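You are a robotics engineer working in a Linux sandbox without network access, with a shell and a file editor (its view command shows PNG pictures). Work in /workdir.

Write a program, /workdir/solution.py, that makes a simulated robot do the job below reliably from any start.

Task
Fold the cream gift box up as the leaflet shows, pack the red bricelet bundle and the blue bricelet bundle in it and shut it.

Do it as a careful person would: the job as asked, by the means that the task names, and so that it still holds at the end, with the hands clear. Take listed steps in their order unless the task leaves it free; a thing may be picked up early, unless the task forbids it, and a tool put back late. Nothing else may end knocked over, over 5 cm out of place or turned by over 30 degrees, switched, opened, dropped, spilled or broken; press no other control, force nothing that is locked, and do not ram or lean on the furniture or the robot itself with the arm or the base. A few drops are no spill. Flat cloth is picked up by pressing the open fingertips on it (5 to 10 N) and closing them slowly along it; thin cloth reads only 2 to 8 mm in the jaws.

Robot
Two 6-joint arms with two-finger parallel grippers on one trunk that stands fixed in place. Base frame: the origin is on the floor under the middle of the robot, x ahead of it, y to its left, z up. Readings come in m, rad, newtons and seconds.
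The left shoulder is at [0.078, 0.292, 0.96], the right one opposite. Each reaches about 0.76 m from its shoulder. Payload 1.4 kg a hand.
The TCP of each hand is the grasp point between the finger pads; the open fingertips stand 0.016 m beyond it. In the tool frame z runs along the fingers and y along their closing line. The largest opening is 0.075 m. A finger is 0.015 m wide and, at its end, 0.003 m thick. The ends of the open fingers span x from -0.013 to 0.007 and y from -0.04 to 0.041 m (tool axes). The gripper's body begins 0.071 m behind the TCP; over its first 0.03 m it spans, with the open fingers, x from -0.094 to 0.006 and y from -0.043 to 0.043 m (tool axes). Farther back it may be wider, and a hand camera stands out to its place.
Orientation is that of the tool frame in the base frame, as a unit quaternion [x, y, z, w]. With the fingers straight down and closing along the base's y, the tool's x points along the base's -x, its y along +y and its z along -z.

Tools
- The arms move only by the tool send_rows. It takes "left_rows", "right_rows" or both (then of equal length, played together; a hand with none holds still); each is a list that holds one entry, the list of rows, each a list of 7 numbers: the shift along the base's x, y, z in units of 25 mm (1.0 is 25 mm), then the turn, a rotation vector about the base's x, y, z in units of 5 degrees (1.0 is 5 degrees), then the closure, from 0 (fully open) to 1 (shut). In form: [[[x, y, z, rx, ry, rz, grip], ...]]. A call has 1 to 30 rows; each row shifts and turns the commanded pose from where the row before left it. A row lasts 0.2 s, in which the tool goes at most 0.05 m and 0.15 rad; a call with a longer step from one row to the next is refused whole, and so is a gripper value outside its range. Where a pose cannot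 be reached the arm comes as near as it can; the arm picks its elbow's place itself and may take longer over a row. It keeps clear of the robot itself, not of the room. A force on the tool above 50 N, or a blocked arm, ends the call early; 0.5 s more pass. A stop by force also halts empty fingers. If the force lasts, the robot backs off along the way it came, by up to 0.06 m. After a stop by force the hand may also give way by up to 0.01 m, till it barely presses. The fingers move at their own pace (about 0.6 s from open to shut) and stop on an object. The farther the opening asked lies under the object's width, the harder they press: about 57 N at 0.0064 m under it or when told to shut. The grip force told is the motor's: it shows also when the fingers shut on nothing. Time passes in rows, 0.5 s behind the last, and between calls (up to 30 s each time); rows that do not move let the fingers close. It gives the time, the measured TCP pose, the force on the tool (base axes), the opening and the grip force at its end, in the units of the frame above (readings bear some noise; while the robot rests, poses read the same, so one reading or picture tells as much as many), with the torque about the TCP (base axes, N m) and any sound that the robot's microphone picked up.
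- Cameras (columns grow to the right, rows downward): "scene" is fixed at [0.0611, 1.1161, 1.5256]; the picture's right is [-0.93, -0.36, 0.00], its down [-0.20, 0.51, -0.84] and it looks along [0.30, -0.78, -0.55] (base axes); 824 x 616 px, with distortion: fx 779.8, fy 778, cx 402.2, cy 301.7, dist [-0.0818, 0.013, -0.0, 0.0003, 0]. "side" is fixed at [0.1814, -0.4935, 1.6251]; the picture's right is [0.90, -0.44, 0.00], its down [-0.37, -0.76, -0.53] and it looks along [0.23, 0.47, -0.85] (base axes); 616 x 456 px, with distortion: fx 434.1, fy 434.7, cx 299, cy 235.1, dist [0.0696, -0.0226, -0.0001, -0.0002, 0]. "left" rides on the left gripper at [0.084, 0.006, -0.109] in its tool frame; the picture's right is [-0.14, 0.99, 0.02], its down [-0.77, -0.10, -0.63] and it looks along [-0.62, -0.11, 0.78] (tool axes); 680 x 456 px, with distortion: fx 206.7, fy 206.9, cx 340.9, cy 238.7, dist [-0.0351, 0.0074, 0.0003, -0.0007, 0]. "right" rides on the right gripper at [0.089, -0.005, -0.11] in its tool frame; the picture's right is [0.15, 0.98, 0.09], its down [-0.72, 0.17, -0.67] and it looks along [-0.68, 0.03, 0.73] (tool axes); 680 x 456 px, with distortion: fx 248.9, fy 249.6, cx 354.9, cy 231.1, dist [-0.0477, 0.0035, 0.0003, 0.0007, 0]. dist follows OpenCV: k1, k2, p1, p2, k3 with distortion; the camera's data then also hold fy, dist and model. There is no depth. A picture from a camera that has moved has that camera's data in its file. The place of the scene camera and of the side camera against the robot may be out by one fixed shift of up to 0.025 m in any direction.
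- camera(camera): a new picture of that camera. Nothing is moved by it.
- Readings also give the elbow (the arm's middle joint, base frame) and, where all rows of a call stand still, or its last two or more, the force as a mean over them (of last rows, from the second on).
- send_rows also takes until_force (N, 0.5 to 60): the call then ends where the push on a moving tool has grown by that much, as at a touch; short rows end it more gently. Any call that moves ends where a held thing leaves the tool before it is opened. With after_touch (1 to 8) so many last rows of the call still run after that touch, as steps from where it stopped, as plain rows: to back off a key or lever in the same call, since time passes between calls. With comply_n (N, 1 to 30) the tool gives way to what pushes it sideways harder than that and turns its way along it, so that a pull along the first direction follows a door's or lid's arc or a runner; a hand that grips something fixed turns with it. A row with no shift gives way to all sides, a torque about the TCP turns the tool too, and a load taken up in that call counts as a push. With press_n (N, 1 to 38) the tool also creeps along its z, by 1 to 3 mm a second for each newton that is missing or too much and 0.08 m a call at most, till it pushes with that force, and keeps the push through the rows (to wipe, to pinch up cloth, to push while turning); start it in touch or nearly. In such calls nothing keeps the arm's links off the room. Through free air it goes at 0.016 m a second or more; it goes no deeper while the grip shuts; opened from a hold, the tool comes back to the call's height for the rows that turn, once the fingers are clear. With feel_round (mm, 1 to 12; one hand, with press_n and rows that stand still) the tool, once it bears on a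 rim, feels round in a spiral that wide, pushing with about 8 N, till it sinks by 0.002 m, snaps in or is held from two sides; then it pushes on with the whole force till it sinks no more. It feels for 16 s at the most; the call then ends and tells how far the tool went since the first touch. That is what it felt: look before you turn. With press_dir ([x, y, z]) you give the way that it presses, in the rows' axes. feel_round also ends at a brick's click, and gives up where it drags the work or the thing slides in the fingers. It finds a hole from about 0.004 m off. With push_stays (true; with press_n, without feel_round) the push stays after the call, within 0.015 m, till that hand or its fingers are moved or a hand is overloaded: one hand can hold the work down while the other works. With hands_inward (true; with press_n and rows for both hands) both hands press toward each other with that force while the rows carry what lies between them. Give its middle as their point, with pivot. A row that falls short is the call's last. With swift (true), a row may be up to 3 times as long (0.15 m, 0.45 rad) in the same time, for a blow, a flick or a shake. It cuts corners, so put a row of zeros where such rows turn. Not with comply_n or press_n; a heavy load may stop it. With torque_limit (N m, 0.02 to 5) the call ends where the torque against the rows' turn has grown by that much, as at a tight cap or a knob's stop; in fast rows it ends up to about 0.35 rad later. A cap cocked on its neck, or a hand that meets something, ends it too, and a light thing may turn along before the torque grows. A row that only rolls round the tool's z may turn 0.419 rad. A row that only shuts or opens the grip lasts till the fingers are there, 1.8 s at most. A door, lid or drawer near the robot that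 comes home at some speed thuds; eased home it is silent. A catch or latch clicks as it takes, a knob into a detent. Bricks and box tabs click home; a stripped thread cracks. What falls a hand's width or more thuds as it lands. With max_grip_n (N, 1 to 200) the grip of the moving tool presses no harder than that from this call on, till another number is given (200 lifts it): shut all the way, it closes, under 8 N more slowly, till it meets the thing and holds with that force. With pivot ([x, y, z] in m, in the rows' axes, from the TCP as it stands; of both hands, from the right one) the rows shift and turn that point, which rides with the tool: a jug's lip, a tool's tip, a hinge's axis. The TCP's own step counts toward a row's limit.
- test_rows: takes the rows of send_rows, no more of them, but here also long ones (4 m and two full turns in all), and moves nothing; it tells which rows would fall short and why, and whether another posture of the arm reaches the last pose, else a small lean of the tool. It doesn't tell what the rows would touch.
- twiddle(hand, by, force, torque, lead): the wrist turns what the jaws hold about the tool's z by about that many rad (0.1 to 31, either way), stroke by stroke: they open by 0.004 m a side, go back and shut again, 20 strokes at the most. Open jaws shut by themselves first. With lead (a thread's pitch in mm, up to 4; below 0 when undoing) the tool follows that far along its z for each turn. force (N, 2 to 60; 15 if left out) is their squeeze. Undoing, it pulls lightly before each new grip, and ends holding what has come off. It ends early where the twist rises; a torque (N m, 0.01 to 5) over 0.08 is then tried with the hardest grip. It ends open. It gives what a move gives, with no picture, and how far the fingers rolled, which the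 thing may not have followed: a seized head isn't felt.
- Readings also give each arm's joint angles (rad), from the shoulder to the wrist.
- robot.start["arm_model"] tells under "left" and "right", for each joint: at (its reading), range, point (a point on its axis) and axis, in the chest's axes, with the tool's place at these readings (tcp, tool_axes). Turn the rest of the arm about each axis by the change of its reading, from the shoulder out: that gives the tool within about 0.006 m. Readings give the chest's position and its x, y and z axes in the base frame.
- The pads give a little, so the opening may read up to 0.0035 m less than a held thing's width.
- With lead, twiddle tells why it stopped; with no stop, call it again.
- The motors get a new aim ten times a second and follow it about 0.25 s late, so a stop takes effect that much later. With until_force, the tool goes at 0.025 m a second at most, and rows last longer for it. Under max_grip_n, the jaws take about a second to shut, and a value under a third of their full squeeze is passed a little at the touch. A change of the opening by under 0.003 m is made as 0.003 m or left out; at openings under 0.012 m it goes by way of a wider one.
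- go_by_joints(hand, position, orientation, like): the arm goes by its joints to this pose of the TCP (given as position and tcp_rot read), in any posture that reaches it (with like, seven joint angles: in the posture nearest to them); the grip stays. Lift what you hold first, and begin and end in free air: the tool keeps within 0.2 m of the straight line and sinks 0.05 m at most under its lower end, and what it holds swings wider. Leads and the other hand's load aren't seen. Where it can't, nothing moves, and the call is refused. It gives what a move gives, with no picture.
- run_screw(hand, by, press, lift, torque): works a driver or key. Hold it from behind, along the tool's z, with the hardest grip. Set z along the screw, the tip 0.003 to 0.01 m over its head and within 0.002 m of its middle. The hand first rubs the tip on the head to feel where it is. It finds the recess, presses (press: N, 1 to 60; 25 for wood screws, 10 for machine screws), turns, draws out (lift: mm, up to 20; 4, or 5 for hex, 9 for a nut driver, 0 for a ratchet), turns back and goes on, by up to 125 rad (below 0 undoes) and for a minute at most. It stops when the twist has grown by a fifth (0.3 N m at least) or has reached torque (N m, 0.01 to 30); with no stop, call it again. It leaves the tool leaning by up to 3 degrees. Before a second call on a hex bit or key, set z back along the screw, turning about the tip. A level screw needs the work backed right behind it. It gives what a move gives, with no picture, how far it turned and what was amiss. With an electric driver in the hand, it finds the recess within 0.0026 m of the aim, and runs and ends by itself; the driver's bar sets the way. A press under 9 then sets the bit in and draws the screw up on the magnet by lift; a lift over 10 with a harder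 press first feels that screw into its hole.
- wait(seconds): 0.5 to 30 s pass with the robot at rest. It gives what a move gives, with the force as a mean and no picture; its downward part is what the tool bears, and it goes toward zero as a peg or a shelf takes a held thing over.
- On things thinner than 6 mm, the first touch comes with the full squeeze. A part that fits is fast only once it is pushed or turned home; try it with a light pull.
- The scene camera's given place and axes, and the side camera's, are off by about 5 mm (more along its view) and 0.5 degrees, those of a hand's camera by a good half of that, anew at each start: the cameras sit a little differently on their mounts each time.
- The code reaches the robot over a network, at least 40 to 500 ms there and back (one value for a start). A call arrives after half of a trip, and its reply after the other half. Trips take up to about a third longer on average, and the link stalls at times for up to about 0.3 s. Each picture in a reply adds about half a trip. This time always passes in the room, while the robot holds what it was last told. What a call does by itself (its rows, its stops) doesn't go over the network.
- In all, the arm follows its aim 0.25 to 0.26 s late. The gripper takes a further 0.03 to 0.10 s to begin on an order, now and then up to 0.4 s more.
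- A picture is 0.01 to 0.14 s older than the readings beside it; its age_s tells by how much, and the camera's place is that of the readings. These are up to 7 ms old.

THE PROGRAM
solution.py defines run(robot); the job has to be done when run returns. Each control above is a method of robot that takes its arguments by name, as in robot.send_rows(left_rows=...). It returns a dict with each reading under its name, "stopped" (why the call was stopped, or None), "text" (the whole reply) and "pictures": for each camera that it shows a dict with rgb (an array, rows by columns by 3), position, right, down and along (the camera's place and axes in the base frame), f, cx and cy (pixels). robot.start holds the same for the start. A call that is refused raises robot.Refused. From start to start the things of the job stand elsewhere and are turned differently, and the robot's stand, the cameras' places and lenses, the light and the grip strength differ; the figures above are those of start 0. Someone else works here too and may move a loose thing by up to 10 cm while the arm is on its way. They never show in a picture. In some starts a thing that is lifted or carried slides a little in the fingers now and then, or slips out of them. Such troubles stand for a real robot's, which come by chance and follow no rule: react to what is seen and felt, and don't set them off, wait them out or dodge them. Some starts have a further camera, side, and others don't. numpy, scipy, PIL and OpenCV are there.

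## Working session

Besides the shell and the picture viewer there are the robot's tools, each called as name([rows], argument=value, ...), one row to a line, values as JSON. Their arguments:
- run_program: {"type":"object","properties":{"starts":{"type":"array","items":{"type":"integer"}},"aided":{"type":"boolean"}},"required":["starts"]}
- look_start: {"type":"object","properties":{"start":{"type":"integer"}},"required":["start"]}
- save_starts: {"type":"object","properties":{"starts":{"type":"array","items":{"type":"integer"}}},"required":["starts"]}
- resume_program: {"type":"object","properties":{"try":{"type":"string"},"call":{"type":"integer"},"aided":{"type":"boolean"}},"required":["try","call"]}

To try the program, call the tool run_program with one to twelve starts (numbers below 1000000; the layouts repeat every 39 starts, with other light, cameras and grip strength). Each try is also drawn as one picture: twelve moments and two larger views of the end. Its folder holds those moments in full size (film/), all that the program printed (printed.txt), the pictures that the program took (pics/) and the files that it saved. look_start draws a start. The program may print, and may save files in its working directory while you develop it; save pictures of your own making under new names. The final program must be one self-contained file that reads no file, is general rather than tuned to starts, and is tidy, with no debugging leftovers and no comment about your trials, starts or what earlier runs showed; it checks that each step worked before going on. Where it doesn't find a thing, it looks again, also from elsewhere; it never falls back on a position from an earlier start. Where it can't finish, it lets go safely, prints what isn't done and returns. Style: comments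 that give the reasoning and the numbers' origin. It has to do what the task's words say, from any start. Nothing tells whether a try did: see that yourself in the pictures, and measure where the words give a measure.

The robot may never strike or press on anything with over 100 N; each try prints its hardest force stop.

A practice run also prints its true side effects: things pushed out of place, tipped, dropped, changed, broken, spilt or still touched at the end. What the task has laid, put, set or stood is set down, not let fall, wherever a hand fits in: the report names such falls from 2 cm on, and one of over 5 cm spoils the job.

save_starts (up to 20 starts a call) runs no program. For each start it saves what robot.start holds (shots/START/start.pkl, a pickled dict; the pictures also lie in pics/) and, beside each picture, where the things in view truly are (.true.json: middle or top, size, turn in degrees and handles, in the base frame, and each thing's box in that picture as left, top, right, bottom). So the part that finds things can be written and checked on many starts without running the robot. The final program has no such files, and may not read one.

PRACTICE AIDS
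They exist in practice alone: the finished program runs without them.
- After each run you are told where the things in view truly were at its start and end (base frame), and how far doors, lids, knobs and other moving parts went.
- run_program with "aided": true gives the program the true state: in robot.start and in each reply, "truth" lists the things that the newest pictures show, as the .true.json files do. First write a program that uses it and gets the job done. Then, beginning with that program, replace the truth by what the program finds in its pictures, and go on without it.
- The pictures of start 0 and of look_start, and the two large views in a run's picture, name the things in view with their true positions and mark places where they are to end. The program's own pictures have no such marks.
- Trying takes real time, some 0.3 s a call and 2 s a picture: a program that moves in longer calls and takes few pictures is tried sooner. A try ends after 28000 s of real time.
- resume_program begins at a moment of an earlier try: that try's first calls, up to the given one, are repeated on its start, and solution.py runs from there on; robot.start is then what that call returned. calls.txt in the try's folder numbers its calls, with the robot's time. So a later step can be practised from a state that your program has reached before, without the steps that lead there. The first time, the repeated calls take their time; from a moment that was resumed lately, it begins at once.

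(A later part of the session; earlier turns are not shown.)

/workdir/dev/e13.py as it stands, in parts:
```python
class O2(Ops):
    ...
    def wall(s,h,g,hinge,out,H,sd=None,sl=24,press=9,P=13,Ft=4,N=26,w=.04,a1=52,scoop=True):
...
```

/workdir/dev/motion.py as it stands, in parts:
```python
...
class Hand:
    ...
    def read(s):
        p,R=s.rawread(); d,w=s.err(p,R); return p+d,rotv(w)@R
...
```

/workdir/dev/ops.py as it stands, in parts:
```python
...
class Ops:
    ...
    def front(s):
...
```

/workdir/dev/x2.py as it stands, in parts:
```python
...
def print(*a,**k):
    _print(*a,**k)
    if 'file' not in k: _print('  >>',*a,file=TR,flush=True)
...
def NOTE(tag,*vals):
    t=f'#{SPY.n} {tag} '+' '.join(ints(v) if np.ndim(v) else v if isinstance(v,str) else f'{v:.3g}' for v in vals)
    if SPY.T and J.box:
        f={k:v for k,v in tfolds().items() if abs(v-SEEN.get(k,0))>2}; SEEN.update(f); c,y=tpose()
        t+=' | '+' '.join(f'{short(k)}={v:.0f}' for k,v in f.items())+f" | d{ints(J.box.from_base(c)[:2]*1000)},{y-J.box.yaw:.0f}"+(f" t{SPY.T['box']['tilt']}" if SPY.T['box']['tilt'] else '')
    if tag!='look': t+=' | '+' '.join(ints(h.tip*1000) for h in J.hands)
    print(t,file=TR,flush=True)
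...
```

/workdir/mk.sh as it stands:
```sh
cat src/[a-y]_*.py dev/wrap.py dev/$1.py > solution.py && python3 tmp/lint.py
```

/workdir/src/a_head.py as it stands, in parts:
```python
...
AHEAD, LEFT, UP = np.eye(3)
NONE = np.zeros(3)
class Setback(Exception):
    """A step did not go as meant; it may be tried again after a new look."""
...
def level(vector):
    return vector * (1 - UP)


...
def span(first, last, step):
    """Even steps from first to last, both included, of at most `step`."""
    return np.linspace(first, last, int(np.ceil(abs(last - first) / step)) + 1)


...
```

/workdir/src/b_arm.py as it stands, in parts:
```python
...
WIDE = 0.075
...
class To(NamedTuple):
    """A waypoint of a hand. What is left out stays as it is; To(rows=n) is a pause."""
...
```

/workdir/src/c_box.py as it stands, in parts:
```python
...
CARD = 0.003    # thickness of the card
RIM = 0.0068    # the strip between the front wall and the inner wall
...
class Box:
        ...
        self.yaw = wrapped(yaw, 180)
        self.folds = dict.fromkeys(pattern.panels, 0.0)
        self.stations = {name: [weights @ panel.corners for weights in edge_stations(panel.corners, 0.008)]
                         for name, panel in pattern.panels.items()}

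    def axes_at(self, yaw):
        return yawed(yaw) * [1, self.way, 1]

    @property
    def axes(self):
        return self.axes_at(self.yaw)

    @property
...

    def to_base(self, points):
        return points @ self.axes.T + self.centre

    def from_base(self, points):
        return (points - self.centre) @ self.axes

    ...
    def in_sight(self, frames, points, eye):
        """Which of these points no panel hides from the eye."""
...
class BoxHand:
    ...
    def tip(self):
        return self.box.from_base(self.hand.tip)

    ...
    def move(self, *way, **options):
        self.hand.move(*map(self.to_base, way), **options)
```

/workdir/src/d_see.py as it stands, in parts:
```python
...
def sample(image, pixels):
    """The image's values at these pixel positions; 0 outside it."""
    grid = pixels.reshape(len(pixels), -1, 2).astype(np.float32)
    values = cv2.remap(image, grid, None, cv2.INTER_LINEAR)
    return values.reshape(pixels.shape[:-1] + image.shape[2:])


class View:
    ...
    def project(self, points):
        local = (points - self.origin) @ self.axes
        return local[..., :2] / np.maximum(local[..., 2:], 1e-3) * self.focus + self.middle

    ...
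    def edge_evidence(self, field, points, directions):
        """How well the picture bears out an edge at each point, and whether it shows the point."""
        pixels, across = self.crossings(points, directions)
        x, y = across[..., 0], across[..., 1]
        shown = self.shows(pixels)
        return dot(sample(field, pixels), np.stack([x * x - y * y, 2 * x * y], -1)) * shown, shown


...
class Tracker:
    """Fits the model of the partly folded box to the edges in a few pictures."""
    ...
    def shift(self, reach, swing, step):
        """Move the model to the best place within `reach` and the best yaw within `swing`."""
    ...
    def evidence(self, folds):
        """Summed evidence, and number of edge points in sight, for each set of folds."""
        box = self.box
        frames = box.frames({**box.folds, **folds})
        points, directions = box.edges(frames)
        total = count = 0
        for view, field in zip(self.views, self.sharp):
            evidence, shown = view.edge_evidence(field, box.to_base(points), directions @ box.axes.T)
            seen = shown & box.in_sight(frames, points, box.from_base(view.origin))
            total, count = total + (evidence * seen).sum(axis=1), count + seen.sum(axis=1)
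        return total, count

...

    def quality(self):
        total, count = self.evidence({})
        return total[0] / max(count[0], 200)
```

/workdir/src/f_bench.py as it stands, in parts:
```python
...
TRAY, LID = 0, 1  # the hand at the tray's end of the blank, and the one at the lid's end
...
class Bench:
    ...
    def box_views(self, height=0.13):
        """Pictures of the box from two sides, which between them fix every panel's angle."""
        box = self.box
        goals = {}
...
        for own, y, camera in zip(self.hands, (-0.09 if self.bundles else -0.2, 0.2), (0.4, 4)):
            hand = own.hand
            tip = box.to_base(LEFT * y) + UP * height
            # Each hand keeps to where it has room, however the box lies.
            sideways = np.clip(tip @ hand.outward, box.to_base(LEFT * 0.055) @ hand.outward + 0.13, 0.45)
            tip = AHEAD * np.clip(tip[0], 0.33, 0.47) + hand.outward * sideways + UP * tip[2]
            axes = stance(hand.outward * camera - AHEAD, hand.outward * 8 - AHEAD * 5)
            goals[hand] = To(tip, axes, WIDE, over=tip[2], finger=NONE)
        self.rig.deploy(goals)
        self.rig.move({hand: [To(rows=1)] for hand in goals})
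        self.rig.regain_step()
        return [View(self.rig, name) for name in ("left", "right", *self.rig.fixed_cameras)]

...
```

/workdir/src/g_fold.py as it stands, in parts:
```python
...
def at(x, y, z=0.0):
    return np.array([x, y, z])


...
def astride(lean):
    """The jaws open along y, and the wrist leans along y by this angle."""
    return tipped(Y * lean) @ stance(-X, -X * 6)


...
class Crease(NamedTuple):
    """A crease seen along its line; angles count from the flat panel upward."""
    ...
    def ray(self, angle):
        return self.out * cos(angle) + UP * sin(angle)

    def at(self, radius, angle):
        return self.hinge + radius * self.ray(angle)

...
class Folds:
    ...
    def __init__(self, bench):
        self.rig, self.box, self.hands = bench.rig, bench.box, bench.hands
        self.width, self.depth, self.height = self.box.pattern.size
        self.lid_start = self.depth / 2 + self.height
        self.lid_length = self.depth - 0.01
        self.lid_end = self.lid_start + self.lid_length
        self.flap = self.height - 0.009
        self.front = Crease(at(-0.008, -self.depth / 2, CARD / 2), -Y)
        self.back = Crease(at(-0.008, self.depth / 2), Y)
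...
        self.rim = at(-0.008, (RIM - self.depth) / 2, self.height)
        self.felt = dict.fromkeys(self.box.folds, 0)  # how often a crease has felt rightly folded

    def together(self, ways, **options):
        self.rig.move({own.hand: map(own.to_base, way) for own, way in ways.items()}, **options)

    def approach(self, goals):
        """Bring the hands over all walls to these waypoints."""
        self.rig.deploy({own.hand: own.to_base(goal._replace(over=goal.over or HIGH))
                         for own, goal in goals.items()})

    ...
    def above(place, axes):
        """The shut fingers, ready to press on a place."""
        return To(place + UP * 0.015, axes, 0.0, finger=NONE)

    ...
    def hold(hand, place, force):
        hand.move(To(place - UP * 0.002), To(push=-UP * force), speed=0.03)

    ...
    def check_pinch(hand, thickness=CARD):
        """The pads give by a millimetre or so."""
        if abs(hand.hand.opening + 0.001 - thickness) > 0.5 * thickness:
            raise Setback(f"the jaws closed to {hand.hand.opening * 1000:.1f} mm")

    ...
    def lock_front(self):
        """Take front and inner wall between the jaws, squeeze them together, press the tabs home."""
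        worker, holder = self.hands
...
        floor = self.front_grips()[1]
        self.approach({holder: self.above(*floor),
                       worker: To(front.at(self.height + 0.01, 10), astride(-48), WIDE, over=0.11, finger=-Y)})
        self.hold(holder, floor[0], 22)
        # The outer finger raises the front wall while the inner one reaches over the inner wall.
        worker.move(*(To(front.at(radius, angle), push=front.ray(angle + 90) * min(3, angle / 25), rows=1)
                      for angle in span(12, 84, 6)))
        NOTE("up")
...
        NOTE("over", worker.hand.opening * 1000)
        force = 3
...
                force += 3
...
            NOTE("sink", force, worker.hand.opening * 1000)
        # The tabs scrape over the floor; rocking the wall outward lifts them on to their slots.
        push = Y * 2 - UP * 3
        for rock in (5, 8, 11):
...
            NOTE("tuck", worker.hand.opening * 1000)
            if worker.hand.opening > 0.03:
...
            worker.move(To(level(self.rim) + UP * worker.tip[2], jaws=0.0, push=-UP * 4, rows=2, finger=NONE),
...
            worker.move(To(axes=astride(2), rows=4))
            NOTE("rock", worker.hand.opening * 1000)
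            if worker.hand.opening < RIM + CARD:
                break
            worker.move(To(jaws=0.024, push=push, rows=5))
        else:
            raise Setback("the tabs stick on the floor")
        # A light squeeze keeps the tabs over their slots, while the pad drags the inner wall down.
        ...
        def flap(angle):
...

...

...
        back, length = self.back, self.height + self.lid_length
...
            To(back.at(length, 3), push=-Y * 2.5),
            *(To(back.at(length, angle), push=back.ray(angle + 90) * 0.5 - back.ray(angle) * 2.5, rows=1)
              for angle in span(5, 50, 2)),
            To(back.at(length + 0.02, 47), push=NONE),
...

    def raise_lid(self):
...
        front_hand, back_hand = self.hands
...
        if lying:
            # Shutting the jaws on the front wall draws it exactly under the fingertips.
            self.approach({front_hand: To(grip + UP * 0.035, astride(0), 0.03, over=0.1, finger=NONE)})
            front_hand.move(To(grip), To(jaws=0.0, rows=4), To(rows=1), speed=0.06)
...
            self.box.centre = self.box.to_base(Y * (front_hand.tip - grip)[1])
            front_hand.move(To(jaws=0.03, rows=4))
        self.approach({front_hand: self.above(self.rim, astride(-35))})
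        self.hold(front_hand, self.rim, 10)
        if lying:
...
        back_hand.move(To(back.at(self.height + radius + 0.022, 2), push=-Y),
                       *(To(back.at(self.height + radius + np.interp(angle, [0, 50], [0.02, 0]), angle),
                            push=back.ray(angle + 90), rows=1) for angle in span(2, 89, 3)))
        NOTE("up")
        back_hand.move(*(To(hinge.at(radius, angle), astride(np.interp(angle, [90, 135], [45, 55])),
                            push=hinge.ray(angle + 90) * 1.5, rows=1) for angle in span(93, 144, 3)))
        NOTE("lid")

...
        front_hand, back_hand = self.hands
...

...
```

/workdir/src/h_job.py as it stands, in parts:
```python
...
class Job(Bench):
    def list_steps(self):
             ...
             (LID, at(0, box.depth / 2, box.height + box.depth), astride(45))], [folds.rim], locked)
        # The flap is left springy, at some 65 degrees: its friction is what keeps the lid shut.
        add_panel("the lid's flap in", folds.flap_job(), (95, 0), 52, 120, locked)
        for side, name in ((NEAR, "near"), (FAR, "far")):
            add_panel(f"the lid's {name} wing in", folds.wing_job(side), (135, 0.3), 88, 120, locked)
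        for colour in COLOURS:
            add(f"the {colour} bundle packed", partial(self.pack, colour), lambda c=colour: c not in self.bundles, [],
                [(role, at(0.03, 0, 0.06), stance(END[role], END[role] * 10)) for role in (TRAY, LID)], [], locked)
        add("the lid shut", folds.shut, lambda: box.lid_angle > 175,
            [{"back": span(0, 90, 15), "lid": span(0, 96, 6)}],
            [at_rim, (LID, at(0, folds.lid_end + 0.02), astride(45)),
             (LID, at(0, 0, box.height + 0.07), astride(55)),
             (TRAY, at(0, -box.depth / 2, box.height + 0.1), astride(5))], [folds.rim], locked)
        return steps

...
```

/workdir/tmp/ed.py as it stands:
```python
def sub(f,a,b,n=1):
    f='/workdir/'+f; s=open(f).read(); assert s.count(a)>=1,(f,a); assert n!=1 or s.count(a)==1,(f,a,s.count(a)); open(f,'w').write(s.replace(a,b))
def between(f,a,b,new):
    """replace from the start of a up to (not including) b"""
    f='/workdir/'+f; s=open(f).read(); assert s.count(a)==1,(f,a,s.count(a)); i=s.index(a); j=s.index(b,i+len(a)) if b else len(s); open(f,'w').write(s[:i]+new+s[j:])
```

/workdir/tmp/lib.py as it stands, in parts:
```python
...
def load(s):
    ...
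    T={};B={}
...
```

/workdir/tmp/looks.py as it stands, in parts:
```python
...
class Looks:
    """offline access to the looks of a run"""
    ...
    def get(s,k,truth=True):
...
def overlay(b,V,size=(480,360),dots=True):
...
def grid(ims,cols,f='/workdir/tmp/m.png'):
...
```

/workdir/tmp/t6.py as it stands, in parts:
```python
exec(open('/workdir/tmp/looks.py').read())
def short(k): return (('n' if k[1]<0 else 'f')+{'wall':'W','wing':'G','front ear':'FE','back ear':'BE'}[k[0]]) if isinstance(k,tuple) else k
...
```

```bash
cd /workdir && cat > tmp/p1.py <<'EOF'
exec(open('/workdir/tmp/ed.py').read())
G='src/g_fold.py'
sub(G,"front, radius = self.front, self.height - 0.014","front, radius = self.front, self.height - 0.011")
between(G,"        # Its pad takes the edge along, as","            worker.move(To(level(self.rim) + UP * worker.tip[2], jaws=0.0",'''        # The inner fingertip has to pass over that wall's edge and come down on its face: a pad
        # that squeezed the edge would fold the rim up instead of the wall down.
        worker.move(To(front.at(radius, 88), astride(-62), push=Y * 3, rows=5), To(jaws=0.8 * self.height, rows=5),
                    To(rows=3), max_grip_n=20)
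        NOTE("shut", worker.hand.opening * 1000)
        worker.move(To(axes=astride(-40), push=Y * 3 - UP * 2, rows=5), To(axes=astride(0), push=Y * 2 - UP * 4, rows=9))
        NOTE("over", worker.hand.opening * 1000)
        force = 3
        for height, jaws in ((0.55 * self.height, 0.7 * self.height), (0.017, 0.55 * self.height)):
            place = front.at(height, 90) - Y * CARD
            worker.move(To(place, jaws=jaws, push=Y * 2 - UP * force, rows=5))
            while worker.tip[2] > height + 0.002 and force < 22:
                force += 3
                worker.move(To(push=Y * 2 - UP * force))
            NOTE("sink", force, worker.hand.opening * 1000)
        # The tabs scrape over the floor; rocking the wall outward lifts them on to their slots.
        push = Y * 2 - UP * 3
        for rock in (5, 8, 11):
            worker.move(To(place, astride(0), 0.014, push, rows=6, finger=-Y), To(rows=2))
            NOTE("tuck", worker.hand.opening * 1000)
            if worker.hand.opening > 0.03:
                raise Setback("the inner wall does not go down")
''')
sub(G,"To(rows=4), To(axes=astride(-rock), push=NONE, rows=4), To(rows=2))","To(rows=4), To(axes=astride(-rock), push=NONE, rows=4), To(rows=2), max_grip_n=200)")
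between(G,"    def raise_lid(self):",None,'''    def lift_lid(self):
        """Lifted once by the foot of its flap, the lid stays high enough for a finger to get under it."""
        back, length = self.back, self.height + self.lid_length
        self.hands[LID].move(
            To(back.at(length, 3), push=-Y * 2.5),
            *(To(back.at(length, angle), push=back.ray(angle + 90) * 0.5 - back.ray(angle) * 2.5, rows=1)
              for angle in span(5, 50, 2)),
            To(back.at(length + 0.02, 47), push=NONE),
            *(To(back.at(length + 0.04, angle), rows=3) for angle in span(42, 2, 12)), speed=0.05)

    def raise_lid(self):
        """Hold the box down by its rim, and swing back wall and lid up and over with a finger."""
        front_hand, back_hand = self.hands
        back, hinge, radius = self.back, self.lid_hinge, self.lid_length - 0.042
        grip, lying = self.rim - UP * 0.015, self.box.lid_angle < 45
        self.approach({back_hand: To(back.at(self.height + self.lid_length + 0.045, 2), astride(45), 0.0, finger=NONE)})
        if lying:
            # Shutting the jaws on the front wall draws it exactly under the fingertips.
            self.approach({front_hand: To(grip + UP * 0.035, astride(0), 0.03, over=0.1, finger=NONE)})
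            front_hand.move(To(grip), To(jaws=0.0, rows=4), To(rows=1), speed=0.06)
            self.check_pinch(front_hand, RIM + CARD)
            self.box.centre = self.box.to_base(Y * (front_hand.tip - grip)[1])
            front_hand.move(To(jaws=0.03, rows=4))
        self.approach({front_hand: self.above(self.rim, astride(-35))})
        self.hold(front_hand, self.rim, 10)
        if lying:
            self.lift_lid()
        back_hand.move(To(back.at(self.height + radius + 0.022, 2), push=-Y),
                       *(To(back.at(self.height + radius + np.interp(angle, [0, 50], [0.02, 0]), angle),
                            push=back.ray(angle + 90), rows=1) for angle in span(2, 89, 3)))
        NOTE("up")
        back_hand.move(*(To(hinge.at(radius, angle), astride(np.interp(angle, [90, 135], [45, 55])),
                            push=hinge.ray(angle + 90) * 1.5, rows=1) for angle in span(93, 144, 3)))
        NOTE("lid")

    def tuck_flap(self):
        """Take the raised lid's corner between the fingers, and lead the flap in behind the front wall."""
        front_hand, back_hand = self.hands
        hinge = self.lid_hinge

        def on_flap(angle, outside, depth=0.5 * self.flap):
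            return hinge.at(self.lid_length + outside, angle) + hinge.ray(angle + 90) * depth

        # One finger goes before the flap and the other on the lid, which frees the other hand
        # to back the box up.
        front_hand.move(To(front_hand.tip, push=NONE, rows=5), To(front_hand.tip + UP * 0.018),
                        To(self.rim + at(0, -0.05, 0.025)), To(on_flap(145, 0.08, -0.005), finger=-Y),
                        To(on_flap(145, 0.06, -0.005), astride(5), 1.3 * self.flap),
                        To(on_flap(145, 0.035, 0.01)), To(on_flap(148, 0.035)))
        NOTE("straddle")
        stop = self.back.at(self.height - 0.018, 90) + Y * 0.005
        back_hand.move(To(back_hand.aim + hinge.ray(45) * 0.03, push=NONE),
                       To(stop + at(0, 0.03, 0.05), astride(25)), To(stop + Y * 0.025), To(stop, push=-Y * 2))
        front_hand.move(To(on_flap(149, 0.005), push=-hinge.ray(149)), speed=0.03)
        # The flap has to stand at about 107 degrees: at 95 it lands on the rim, and past 120 it
        # loses its spring. With the give of both arms, the finger then reads 13 mm under the lid.
        angle, force = 149.0, 1.0
        for _ in range(45):
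            if front_hand.tip[2] > self.height + CARD + 0.008:
                self.together({front_hand: [To(on_flap(angle, -0.012), astride(154 - angle), rows=2,
                                               push=hinge.ray(angle + 90) - hinge.ray(angle) * force)],
                               back_hand: [To(push=-Y * max(2, 0.85 * force), rows=2)]})
                under = (on_flap(angle, 0) + Y * (back_hand.tip - stop)[1] - front_hand.tip) @ hinge.ray(angle)
                NOTE("bend", angle, force, under * 1000)
                force = np.clip(force + np.clip(150 * (0.0135 - under), -0.6, 0.8), 0, 13)
                angle += 2 if under > 0.012 or force == 13 else 0
        NOTE("in")
        # The hand rolls upright, so that the inner finger takes the lid further down while the
        # outer one lets go of the flap. That one comes down on the rim when the lid is level.
        push = -UP * 4
        front_hand.move(To(push=push + Y * force, rows=2))
        front_hand.move(To(front_hand.aim - Y * 0.004, astride(-3), 1.3 * self.flap + 0.004, push + Y * 2, rows=6))
        NOTE("roll")
        self.together({front_hand: [To(self.rim + at(0, WIDE, CARD), astride(2), WIDE, push / 2, rows=6, finger=Y)],
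                       back_hand: [To(push=NONE, rows=6), To(stop + Y * 0.03, rows=5)]})
        NOTE("free")

    def shut(self):
        """Swing the lid over, tuck its flap in and press it down; a lid that is nearly shut is only pressed."""
        front_hand, back_hand = self.hands
        if self.box.lid_angle < 163:
            self.raise_lid()
            self.tuck_flap()
        else:
            self.approach({front_hand: To(self.rim + at(0, WIDE, 0.04), astride(2), WIDE, over=0.12, finger=Y)})
            front_hand.move(To(self.rim + at(0, WIDE, CARD)), speed=0.03)
        # Nothing stops the lid from sinking into the box, so it is pressed no harder than needed.
        for force in span(3, 12, 1):
            if front_hand.tip[2] > self.height + CARD / 2:
                front_hand.move(To(push=-UP * force))
        front_hand.move(To(rows=10))
        NOTE("pressed")
        # Should the lid spring open, it slides past a finger that rises this high.
        self.approach({back_hand: To(at(0, self.lid_start + 0.09, 0.13), astride(10))})
        front_hand.move(To(front_hand.tip, push=NONE, rows=4), To(front_hand.tip + UP * (self.lid_length + 0.02)))
        NOTE("left")
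''')
sub(G,'''        self.rim = at(-0.008, (RIM''','''        self.lid_hinge = Crease(self.back.at(self.height, 90), Y)
        self.rim = at(-0.008, (RIM''')
sub('src/c_box.py','''    def to_base(self, points):
        return points @ self.axes.T''','''    @property
    def lid_angle(self):
        """0 while the lid lies open on the table, 180 when it is shut."""
        return self.folds["back"] + self.folds["lid"]

    def to_base(self, points):
        return points @ self.axes.T''')
F='src/f_bench.py'
sub(F,"zip(self.hands, (-0.09, 0.2), (0.4, 4))","zip(self.hands, (-0.09 if self.bundles else -0.2, 0.2), (0.4, 4))")
sub(F,'''        goals = {}
''','''        goals = {}
        # Once all is packed, the tray's hand stays outside the lid's swing.
''')
sub('src/h_job.py','box.folds["back"] + box.folds["lid"] > 172','box.lid_angle > 175')
EOF
python3 tmp/p1.py && sh mk.sh x2 | grep -v attr
```

```text
(no output)
```

resume_program(try="080_start1", call=538, aided=true)

```text
start 1: the program ran to its end; ended at 1319 s after 44 calls; force stops 0; side effects: none; picture: runs/087_start1/film.png
truly, at the start (base frame, m): cream gift box middle [0.419, -0.011, 0.738], turned -23.0 degrees; bricelet bundle middle [0.39, 0.483, 0.749], turned 30.0 degrees; cream gift box inside top [0.419, -0.009, 0.739], turned -23.0 degrees; bricelet bundle middle [0.528, -0.278, 0.749], turned -89.0 degrees; cream gift box left lid wing middle [0.412, 0.232, 0.738], turned to 0.0 degrees (shut 90.0, open 0.0); cream gift box left front ear middle [0.272, -0.074, 0.738], turned to -0.0 degrees (shut 90.0, open 0.0); cream gift box wall top middle [0.364, -0.139, 0.738], turned to -0.0 degrees (shut 90.0, open 0.0); cream gift box front wall middle [0.375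, -0.114, 0.738], turned to -0.0 degrees (shut 90.0, open 0.0); cream gift box inner wall middle [0.354, -0.165, 0.738], turned to -0.0 degrees (shut 90.0, open 0.0); cream gift box left back ear middle [0.36, 0.135, 0.738], turned to 0.0 degrees (shut 90.0, open 0.0); cream gift box lid middle [0.503, 0.191, 0.738], turned to 0.0 degrees (shut 90.0, open 0.0); cream gift box left side middle [0.317, 0.032, 0.738], turned to 0.0 degrees (shut 90.0, open 0.0); cream gift box lid flap middle [0.543, 0.285, 0.738], turned to 0.0 degrees (shut 90.0, open 0.0); cream gift box back wall middle [0.462, 0.092, 0.738], turned to -0.0 degrees (shut 90.0, open 0.0); cream gift box right front ear middle [0.476, -0.159, 0.738], turned to -0.0 degrees (shut 90.0, open 0.0); cream gift box right side middle [0.521, -0.054, 0.738], turned to 0.0 degrees (shut 90.0, open 0.0)
truly, at the end (base frame, m): cream gift box middle [0.4, -0.018, 0.738], turned 1.0 degrees; cream gift box wall top middle [0.401, -0.102, 0.787], turned to 80.5 degrees (shut 90.0, open 0.0); cream gift box front wall middle [0.401, -0.105, 0.762], turned to 89.5 degrees (shut 90.0, open 0.0); cream gift box back wall middle [0.399, 0.071, 0.762], turned to 87.4 degrees (shut 90.0, open 0.0); cream gift box inner wall middle [0.401, -0.098, 0.763], turned to 98.5 degrees (shut 90.0, open 0.0); cream gift box lid flap middle [0.401, -0.094, 0.767], turned to 87.1 degrees (shut 90.0, open 0.0); cream gift box left back ear middle [0.34, 0.066, 0.762], turned to 89.5 degrees (shut 90.0, open 0.0); cream gift box lid middle [0.4, -0.011, 0.786], turned to 92.5 degrees (shut 90.0, open 0.0); cream gift box left lid wing middle [0.321, -0.015, 0.768], turned to 98.1 degrees (shut 90.0, open 0.0); cream gift box right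 lid wing middle [0.478, -0.013, 0.768], turned to 100.2 degrees (shut 90.0, open 0.0); cream gift box left side middle [0.314, -0.019, 0.762], turned to 90.4 degrees (shut 90.0, open 0.0); cream gift box right side middle [0.485, -0.017, 0.762], turned to 91.3 degrees (shut 90.0, open 0.0); leaflet middle [0.786, 0.046, 0.869], turned -100.0 degrees
truly, parts that move: cream gift box left lid wing turns from 90 (shut) to 0 (open) degrees: 0 at the start, 0 to 98.7 on the way, 98.1 at the end; cream gift box left front ear turns from 90 (shut) to 0 (open) degrees: -0 at the start, -0 to -0 on the way, -0 at the end; cream gift box wall top turns from 90 (shut) to 0 (open) degrees: -0 at the start, -0 to 80.9 on the way, 80.5 at the end; cream gift box front wall turns from 90 (shut) to 0 (open) degrees: -0 at the start, -0 to 90.5 on the way, 89.5 at the end; cream gift box inner wall turns from 90 (shut) to 0 (open) degrees: -0 at the start, -0 to 100.2 on the way, 98.5 at the end; cream gift box left back ear turns from 90 (shut) to 0 (open) degrees: 0 at the start, 0 to 93.2 on the way, 89.5 at the end; cream gift box lid turns from 90 (shut) to 0 (open) degrees: 0 at the start, -1.6 to 92.5 on the way, 92.5 at the end; cream gift box left side turns from 90 (shut) to 0 (open) degrees: 0 at the start, 0 to 90.4 on the way, 90.4 at the end
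ALL DONE
```

```bash
cd /workdir && grep -v "bend 149\|bend 15" runs/087_start1/trace.txt | cut -c1-110 | tail -n +4; sed -i "s/LAST=99/LAST=8/" dev/x2.py && sh mk.sh x2 | grep -v attr
```

```text
#550 straddle  |  | d1,-4,-0 | -12,-94,139 -12,-9,120
#565 bend 161 5.59 13.8 | lid=76 flap=109 | d1,-1,-1 | -11,-64,79 -7,89,34
#566 bend 163 5.56 13.6 |  | d1,-1,-1 | -11,-66,73 -7,89,34
#567 bend 165 5.54 13.8 | back=86 lid=80 | d1,-1,-1 | -11,-66,69 -7,89,34
#568 bend 167 5.5 13.5 |  | d1,-1,-1 | -11,-67,64 -7,89,34
#569 bend 169 5.5 13.5 | lid=83 | d1,-1,-1 | -11,-67,59 -7,89,34
#569 in  |  | d1,-1,-1 | -11,-67,59 -7,89,34
#571 roll  | flap=102 | d1,-1,-0 | -11,-71,63 -7,89,34
#572 free  | lid=91 flap=88 | d1,-1,-0 | -11,-8,51 -11,125,33
#573 pressed  |  | d1,-1,-0 | -11,-8,51 -11,125,32
#575 left  |  | d0,-2,-0 | -15,-9,234 -2,228,134
#582 look q0.64 406,-15,0 back~90 lid~90 |  | d0,0,1
  >> ALL DONE
```

resume_program(try="080_start1", call=335, aided=true)

```text
start 1: the program ran to its end; ended at 825 s after 29 calls; force stops 0; side effects: none; picture: runs/088_start1/film.png
truly, at the start (base frame, m): cream gift box middle [0.419, -0.011, 0.738], turned -23.0 degrees; bricelet bundle middle [0.39, 0.483, 0.749], turned 30.0 degrees; cream gift box inside top [0.419, -0.009, 0.739], turned -23.0 degrees; bricelet bundle middle [0.528, -0.278, 0.749], turned -89.0 degrees; cream gift box left lid wing middle [0.412, 0.232, 0.738], turned to 0.0 degrees (shut 90.0, open 0.0); cream gift box left front ear middle [0.272, -0.074, 0.738], turned to -0.0 degrees (shut 90.0, open 0.0); cream gift box wall top middle [0.364, -0.139, 0.738], turned to -0.0 degrees (shut 90.0, open 0.0); cream gift box front wall middle [0.375, -0.114, 0.738],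 turned to -0.0 degrees (shut 90.0, open 0.0); cream gift box inner wall middle [0.354, -0.165, 0.738], turned to -0.0 degrees (shut 90.0, open 0.0); cream gift box left back ear middle [0.36, 0.135, 0.738], turned to 0.0 degrees (shut 90.0, open 0.0); cream gift box lid middle [0.503, 0.191, 0.738], turned to 0.0 degrees (shut 90.0, open 0.0); cream gift box left side middle [0.317, 0.032, 0.738], turned to 0.0 degrees (shut 90.0, open 0.0); cream gift box lid flap middle [0.543, 0.285, 0.738], turned to 0.0 degrees (shut 90.0, open 0.0); cream gift box back wall middle [0.462, 0.092, 0.738], turned to -0.0 degrees (shut 90.0, open 0.0); cream gift box right front ear middle [0.476, -0.159, 0.738], turned to -0.0 degrees (shut 90.0, open 0.0); cream gift box right side middle [0.521, -0.054, 0.738], turned to 0.0 degrees (shut 90.0, open 0.0)
truly, at the end (base frame, m): cream gift box middle [0.403, -0.172, 0.738], turned -5.0 degrees; bricelet bundle middle [0.352, 0.563, 0.749], turned 13.0 degrees; cream gift box inside top [0.404, -0.17, 0.739], turned -5.0 degrees; bricelet bundle middle [0.453, -0.517, 0.749], turned 164.0 degrees; cream gift box wall top middle [0.396, -0.256, 0.787], turned to 79.7 degrees (shut 90.0, open 0.0); cream gift box inner wall middle [0.396, -0.252, 0.764], turned to 99.4 degrees (shut 90.0, open 0.0); cream gift box front wall middle [0.395, -0.259, 0.762], turned to 89.5 degrees (shut 90.0, open 0.0); cream gift box lid middle [0.424, 0.046, 0.738], turned to -0.0 degrees (shut 90.0, open 0.0); cream gift box left lid wing middle [0.324, 0.058, 0.738], turned to 0.1 degrees (shut 90.0, open 0.0); cream gift box lid flap middle [0.433, 0.147, 0.738], turned to 0.1 degrees (shut 90.0, open 0.0); cream gift box right lid wing middle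 [0.524, 0.04, 0.738], turned to 0.1 degrees (shut 90.0, open 0.0); cream gift box back wall middle [0.414, -0.06, 0.738], turned to 0.0 degrees (shut 90.0, open 0.0); cream gift box right side middle [0.489, -0.18, 0.762], turned to 90.9 degrees (shut 90.0, open 0.0); cream gift box left side middle [0.318, -0.164, 0.762], turned to 90.4 degrees (shut 90.0, open 0.0); cream gift box left back ear middle [0.353, -0.085, 0.762], turned to 93.9 degrees (shut 90.0, open 0.0); cream gift box right back ear middle [0.469, -0.094, 0.762], turned to 90.8 degrees (shut 90.0, open 0.0)
truly, parts that move: cream gift box left lid wing turns from 90 (shut) to 0 (open) degrees: 0 at the start, 0 to 0.1 on the way, 0.1 at the end; cream gift box left front ear turns from 90 (shut) to 0 (open) degrees: -0 at the start, -0 to 92.1 on the way, 89.6 at the end; cream gift box wall top turns from 90 (shut) to 0 (open) degrees: -0 at the start, -0 to 98.6 on the way, 79.7 at the end; cream gift box front wall turns from 90 (shut) to 0 (open) degrees: -0 at the start, -0 to 90.6 on the way, 89.5 at the end; cream gift box inner wall turns from 90 (shut) to 0 (open) degrees: -0 at the start, -0 to 112.4 on the way, 99.4 at the end; cream gift box left back ear turns from 90 (shut) to 0 (open) degrees: 0 at the start, 0 to 93.9 on the way, 93.9 at the end; cream gift box lid turns from 90 (shut) to 0 (open) degrees: 0 at the start, 0 to 0 on the way, -0 at the end; cream gift box left side turns from 90 (shut) to 0 (open) degrees: 0 at the start, 0 to 90.4 on the way, 90.4 at the end
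   HEARD 352 click, click
ALL DONE
```

```bash
cd /workdir && cut -d'|' -f1,2,4 runs/088_start1/trace.txt | cut -c1-110
```

```text
== 7 the inner wall's tabs home #335
#339 up  | front=90 rim=52 nW=90 nFE=92 nBE=94 fW=91 fFE=92 fBE=91 | -15,-90,40 -4,36,-3
#340 shut 39.8 |  | -11,-91,43 -4,36,-3
#341 over 39.4 | rim=94 inner=6 | -14,-89,39 -4,36,-3
#344 sink 9 34 | rim=99 inner=28 | -15,-90,26 -4,36,-3
#345 fix resume | inner=47 | -14,-91,19 0,30,4
#346 sink 9 26.8 | inner=51 | -15,-90,14 -5,36,-3
#347 tuck 20.6 | rim=96 inner=64 nFE=90 | -14,-88,14 -5,36,-4
#349 rock 8.5 | rim=72 inner=108 | -14,-87,14 -4,36,-3
#351 slip 14 |  | -14,-87,14 -4,36,-4
  >>    HEARD 352 click, click
#352 slip 22 | rim=80 inner=101 | -15,-87,13 -4,36,-4
#354 open  | fFE=90 | -8,-84,12 -4,36,-3
#358 fix step 2.14 |  | 0,-90,131 1,202,130
#359 fix step 1.53 |  | 0,-90,131 -3,221,126
#364 look q0.37 411,-168,-5 front~86 rim~90 inner~105 |  
  >> ALL DONE
```

```bash
cd /workdir && cat > tmp/p1.py <<'EOF'
exec(open('/workdir/tmp/ed.py').read())
D='src/d_see.py'
between(D,"        total = count = 0\n","    def quality",'''        moving = np.ptp(points, axis=0).max(axis=-1) > 0.004
        total = count = 0
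        for view, field in zip(self.views, self.sharp):
            placed, along = box.to_base(points), directions @ box.axes.T
            evidence, shown = view.edge_evidence(field, placed, along)
            seen = shown & box.in_sight(frames, points, box.from_base(view.origin))
            # An edge in the picture that a resting panel accounts for says nothing of a moving one.
            resting = ~moving & seen.any(axis=0)
            ends = placed[0, resting, None] + along[0, resting, None] * [[-0.006], [0.006]]
            taken = cv2.polylines(np.zeros_like(view.clear), list(view.project(ends).round().astype(np.int32)),
                                  False, 1, THICK)
            seen &= ~moving | (sample(taken, view.project(placed)) < 0.5)
            total, count = total + (evidence * seen).sum(axis=1), count + seen.sum(axis=1)
        return total, count

    def bend(self, choices):
        """Set these creases to the best combination of the angles offered for them."""
        grids = np.meshgrid(*choices.values())
        folds = {name: grid.ravel() for name, grid in zip(choices, grids)}
        total, count = self.evidence(folds)
        # An edge that ought to show but does not counts against; a hidden one says nothing.
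        best = np.argmax(total - PEN * count)
        self.box.folds.update({name: angles[best] for name, angles in folds.items()})

''')
EOF
python3 tmp/p1.py; cat tmp/off.py | head -20; cat > tmp/t7.py <<'EOF'
# margin of the true angle over the best wrong one, per crease, at the tracked pose
exec(open('/workdir/tmp/looks.py').read())
def short(k): return (('n' if k[1]<0 else 'f')+{'wall':'W','wing':'G','front ear':'FE','back ear':'BE'}[k[0]]) if isinstance(k,tuple) else k
R={}
for run in sys.argv[1:]:
  L=Looks(run); last=None
  for k,r in enumerate(L.recs):
    if 'tf' not in r or not r['creases'] or r['tf'].get('lid',0)>20: continue
    key=tuple(round(v/3) for v in r['tf'].values())
    if key==last: continue
    last=key; b,V,r=L.get(k); T=Tracker(b,V)
    for step in (.002,.0007): T.shift(3*step,np.degrees(3*step/.2),step)
    for name in dict.fromkeys(k for c in r['creases'] for k in c):
      lo,hi=[f(f(c[name]) for c in r['creases'] if name in c) for f in (min,max)]; a=span(lo,hi,3); t=b.folds[name]
      if name in('back','lid','rim','inner'): continue
      for THICK in (1,2,4):
        tot,cnt=T.evidence({name:a})
        for PEN in (.04,.08,.12):
          s=tot-PEN*cnt; near=abs(a-t)<10; R.setdefault((THICK,PEN),[]).append((s[near].max()-s[~near].max(),f"{run[-1]}.{k}{short(name)}{a[~near][s[~near].argmax()]:.0f}/{t:.0f}"))
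for k,v in R.items(): v.sort(); print(k,len(v),'med %.1f'%v[len(v)//2][0],' '.join(f'{n}:{m:.1f}' for m,n in v[:9]))
EOF
time python3 tmp/t7.py 080_start0 080_start1 080_start2 076_start9
```

```text
"""offline helpers"""
import sys,glob,time,pickle,json; sys.path.insert(0,'/workdir/tmp')
from lib import load
for f in sorted(glob.glob('/workdir/src/[a-y]_*.py')): exec(compile(open(f).read(),f,'exec'))
np.set_printoptions(precision=1,suppress=True,linewidth=200)
def truthpose(T):
    b=T['box']; c=np.array(b['centre'][:2]); k=next(k for k in('lid flap','lid','back wall','front wall') if k in T); v=(np.array(T[k]['centre'][:2])-c)*(-1 if k=='front wall' else 1)
    H=np.mean([2*np.linalg.norm(np.subtract(T[q]['centre'],T[q]['pivot'])) for q in('left side','right side','front wall','back wall') if q in T])
    return np.array([*c,b['foot_top_z'][0]]),np.degrees(np.arctan2(v[1],v[0]))-90,np.array([b['size'][0],b['size'][1],H])
class Still:
    def __init__(s,st): s.start=st
    def camera(s,camera): return s.start
class Replay:
    """plays back a logged run; motion calls just advance"""
    Refused=RuntimeError
    def __init__(s,run):
        s.dir=glob.glob(f'/workdir/runs/{run}')[0]; s.log=pickle.load(open(s.dir+'/log.pkl','rb')); s.start=s.log[0][2]; s.i=0
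        s.cams=[i for i,e in enumerate(s.log) if e[0]=='camera']
        fs=sorted((f for f in glob.glob(s.dir+'/pics/*.png')),key=lambda f:int(f.split('/')[-1].split('_')[0])); s.files=dict(zip(s.cams,fs[-len(s.cams):]))
    def send_rows(s,**k):
(1, 0.04) 82 med 9.1 9.4nBE0/93:-4.0 0.9fW111/94:-2.5 1.9fBE3/-43:-1.8 0.9fFE0/-43:-1.6 0.9fBE0/-43:-1.5 1.9fFE0/-43:-0.9 9.5nFE-3/93:0.4 9.0nFE-3/-42:0.6 0.28fG117/66:0.9
(1, 0.08) 82 med 9.0 9.4nBE0/93:-3.0 0.9fW111/94:-2.3 1.9fBE3/-43:-1.8 0.9fFE0/-43:-1.3 0.9fBE0/-43:-1.1 1.9fFE0/-43:-0.4 0.28fG117/66:0.6 2.12flap45/56:0.9 9.0nBE0/-42:1.0
(1, 0.12) 82 med 9.1 0.9fW111/94:-2.1 9.4nBE0/93:-2.0 1.9fBE3/-43:-1.7 0.9fFE0/-43:-0.9 0.9fBE0/-43:-0.8 1.9fFE0/-43:0.1 0.28fG117/66:0.3 9.0nBE0/-42:0.8 2.12flap45/56:0.9
(2, 0.04) 82 med 9.2 9.4nBE0/93:-4.9 0.9fFE-3/-43:-0.5 0.9fBE-9/-43:0.1 1.9fBE0/-43:0.3 9.5nFE-3/93:0.3 1.9fFE0/-43:0.3 2.2nBE-54/-43:0.7 2.12flap45/56:1.0 0.9fW111/94:1.1
(2, 0.08) 82 med 9.1 9.4nBE0/93:-3.9 0.9fFE-3/-43:-0.3 1.9fBE0/-43:0.1 0.9fBE-54/-43:0.2 1.9fFE0/-43:0.5 2.2nBE-54/-43:0.7 0.9fW111/94:0.8 2.12flap45/56:0.9 0.11nBE105/94:1.7
(2, 0.12) 82 med 9.0 9.4nBE0/93:-2.9 1.9fBE0/-43:-0.1 0.9fFE-3/-43:-0.0 0.9fBE-54/-43:0.2 0.9fW111/94:0.6 1.9fFE0/-43:0.7 2.2nBE-54/-43:0.8 2.12flap45/56:0.9 9.0nBE0/-42:1.6
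(4, 0.04) 82 med 9.4 9.4nBE-3/93:-2.3 0.9fBE-54/-43:0.2 0.9fFE0/-43:0.3 9.5nFE-3/93:1.0 2.12flap45/56:1.0 2.2nBE-54/-43:1.1 1.9fFE0/-43:1.5 0.11nBE105/94:2.0 1.5nFE-54/-43:2.0
(4, 0.08) 82 med 9.0 9.4nBE-3/93:-1.4 0.9fBE-54/-43:0.2 0.9fFE0/-43:0.5 2.12flap45/56:0.9 2.2nBE-54/-43:1.1 1.9fFE0/-43:1.6 1.5nFE-54/-43:2.0 2.4fBE-54/-44:2.0 0.11nBE105/94:2.1
(4, 0.12) 82 med 8.7 9.4nBE-3/93:-0.4 0.9fBE-54/-43:0.2 0.9fFE0/-43:0.7 2.12flap45/56:0.9 2.2nBE-54/-43:1.1 1.9fFE0/-43:1.8 2.4fBE-54/-44:1.9 1.5nFE-54/-43:2.0 0.11nBE105/94:2.2
real	0m42.772s
user	0m42.719s
sys	0m0.972s
```

```bash
cd /workdir && sed -i 's/False, 1, THICK)/False, 1, 4)/; s/total - PEN \* count/total - 0.12 * count/' src/d_see.py && python3 - <<'EOF'
exec(open('/workdir/tmp/looks.py').read())
b,V,r=Looks('080_start0').get(9); a=overlay(b,V,(400,280),False)
b,V,r=Looks('076_start9').get(4); a+=overlay(b,V,(400,280),False)[:2]
grid(a,3)
EOF
```

```text
(no output)
```

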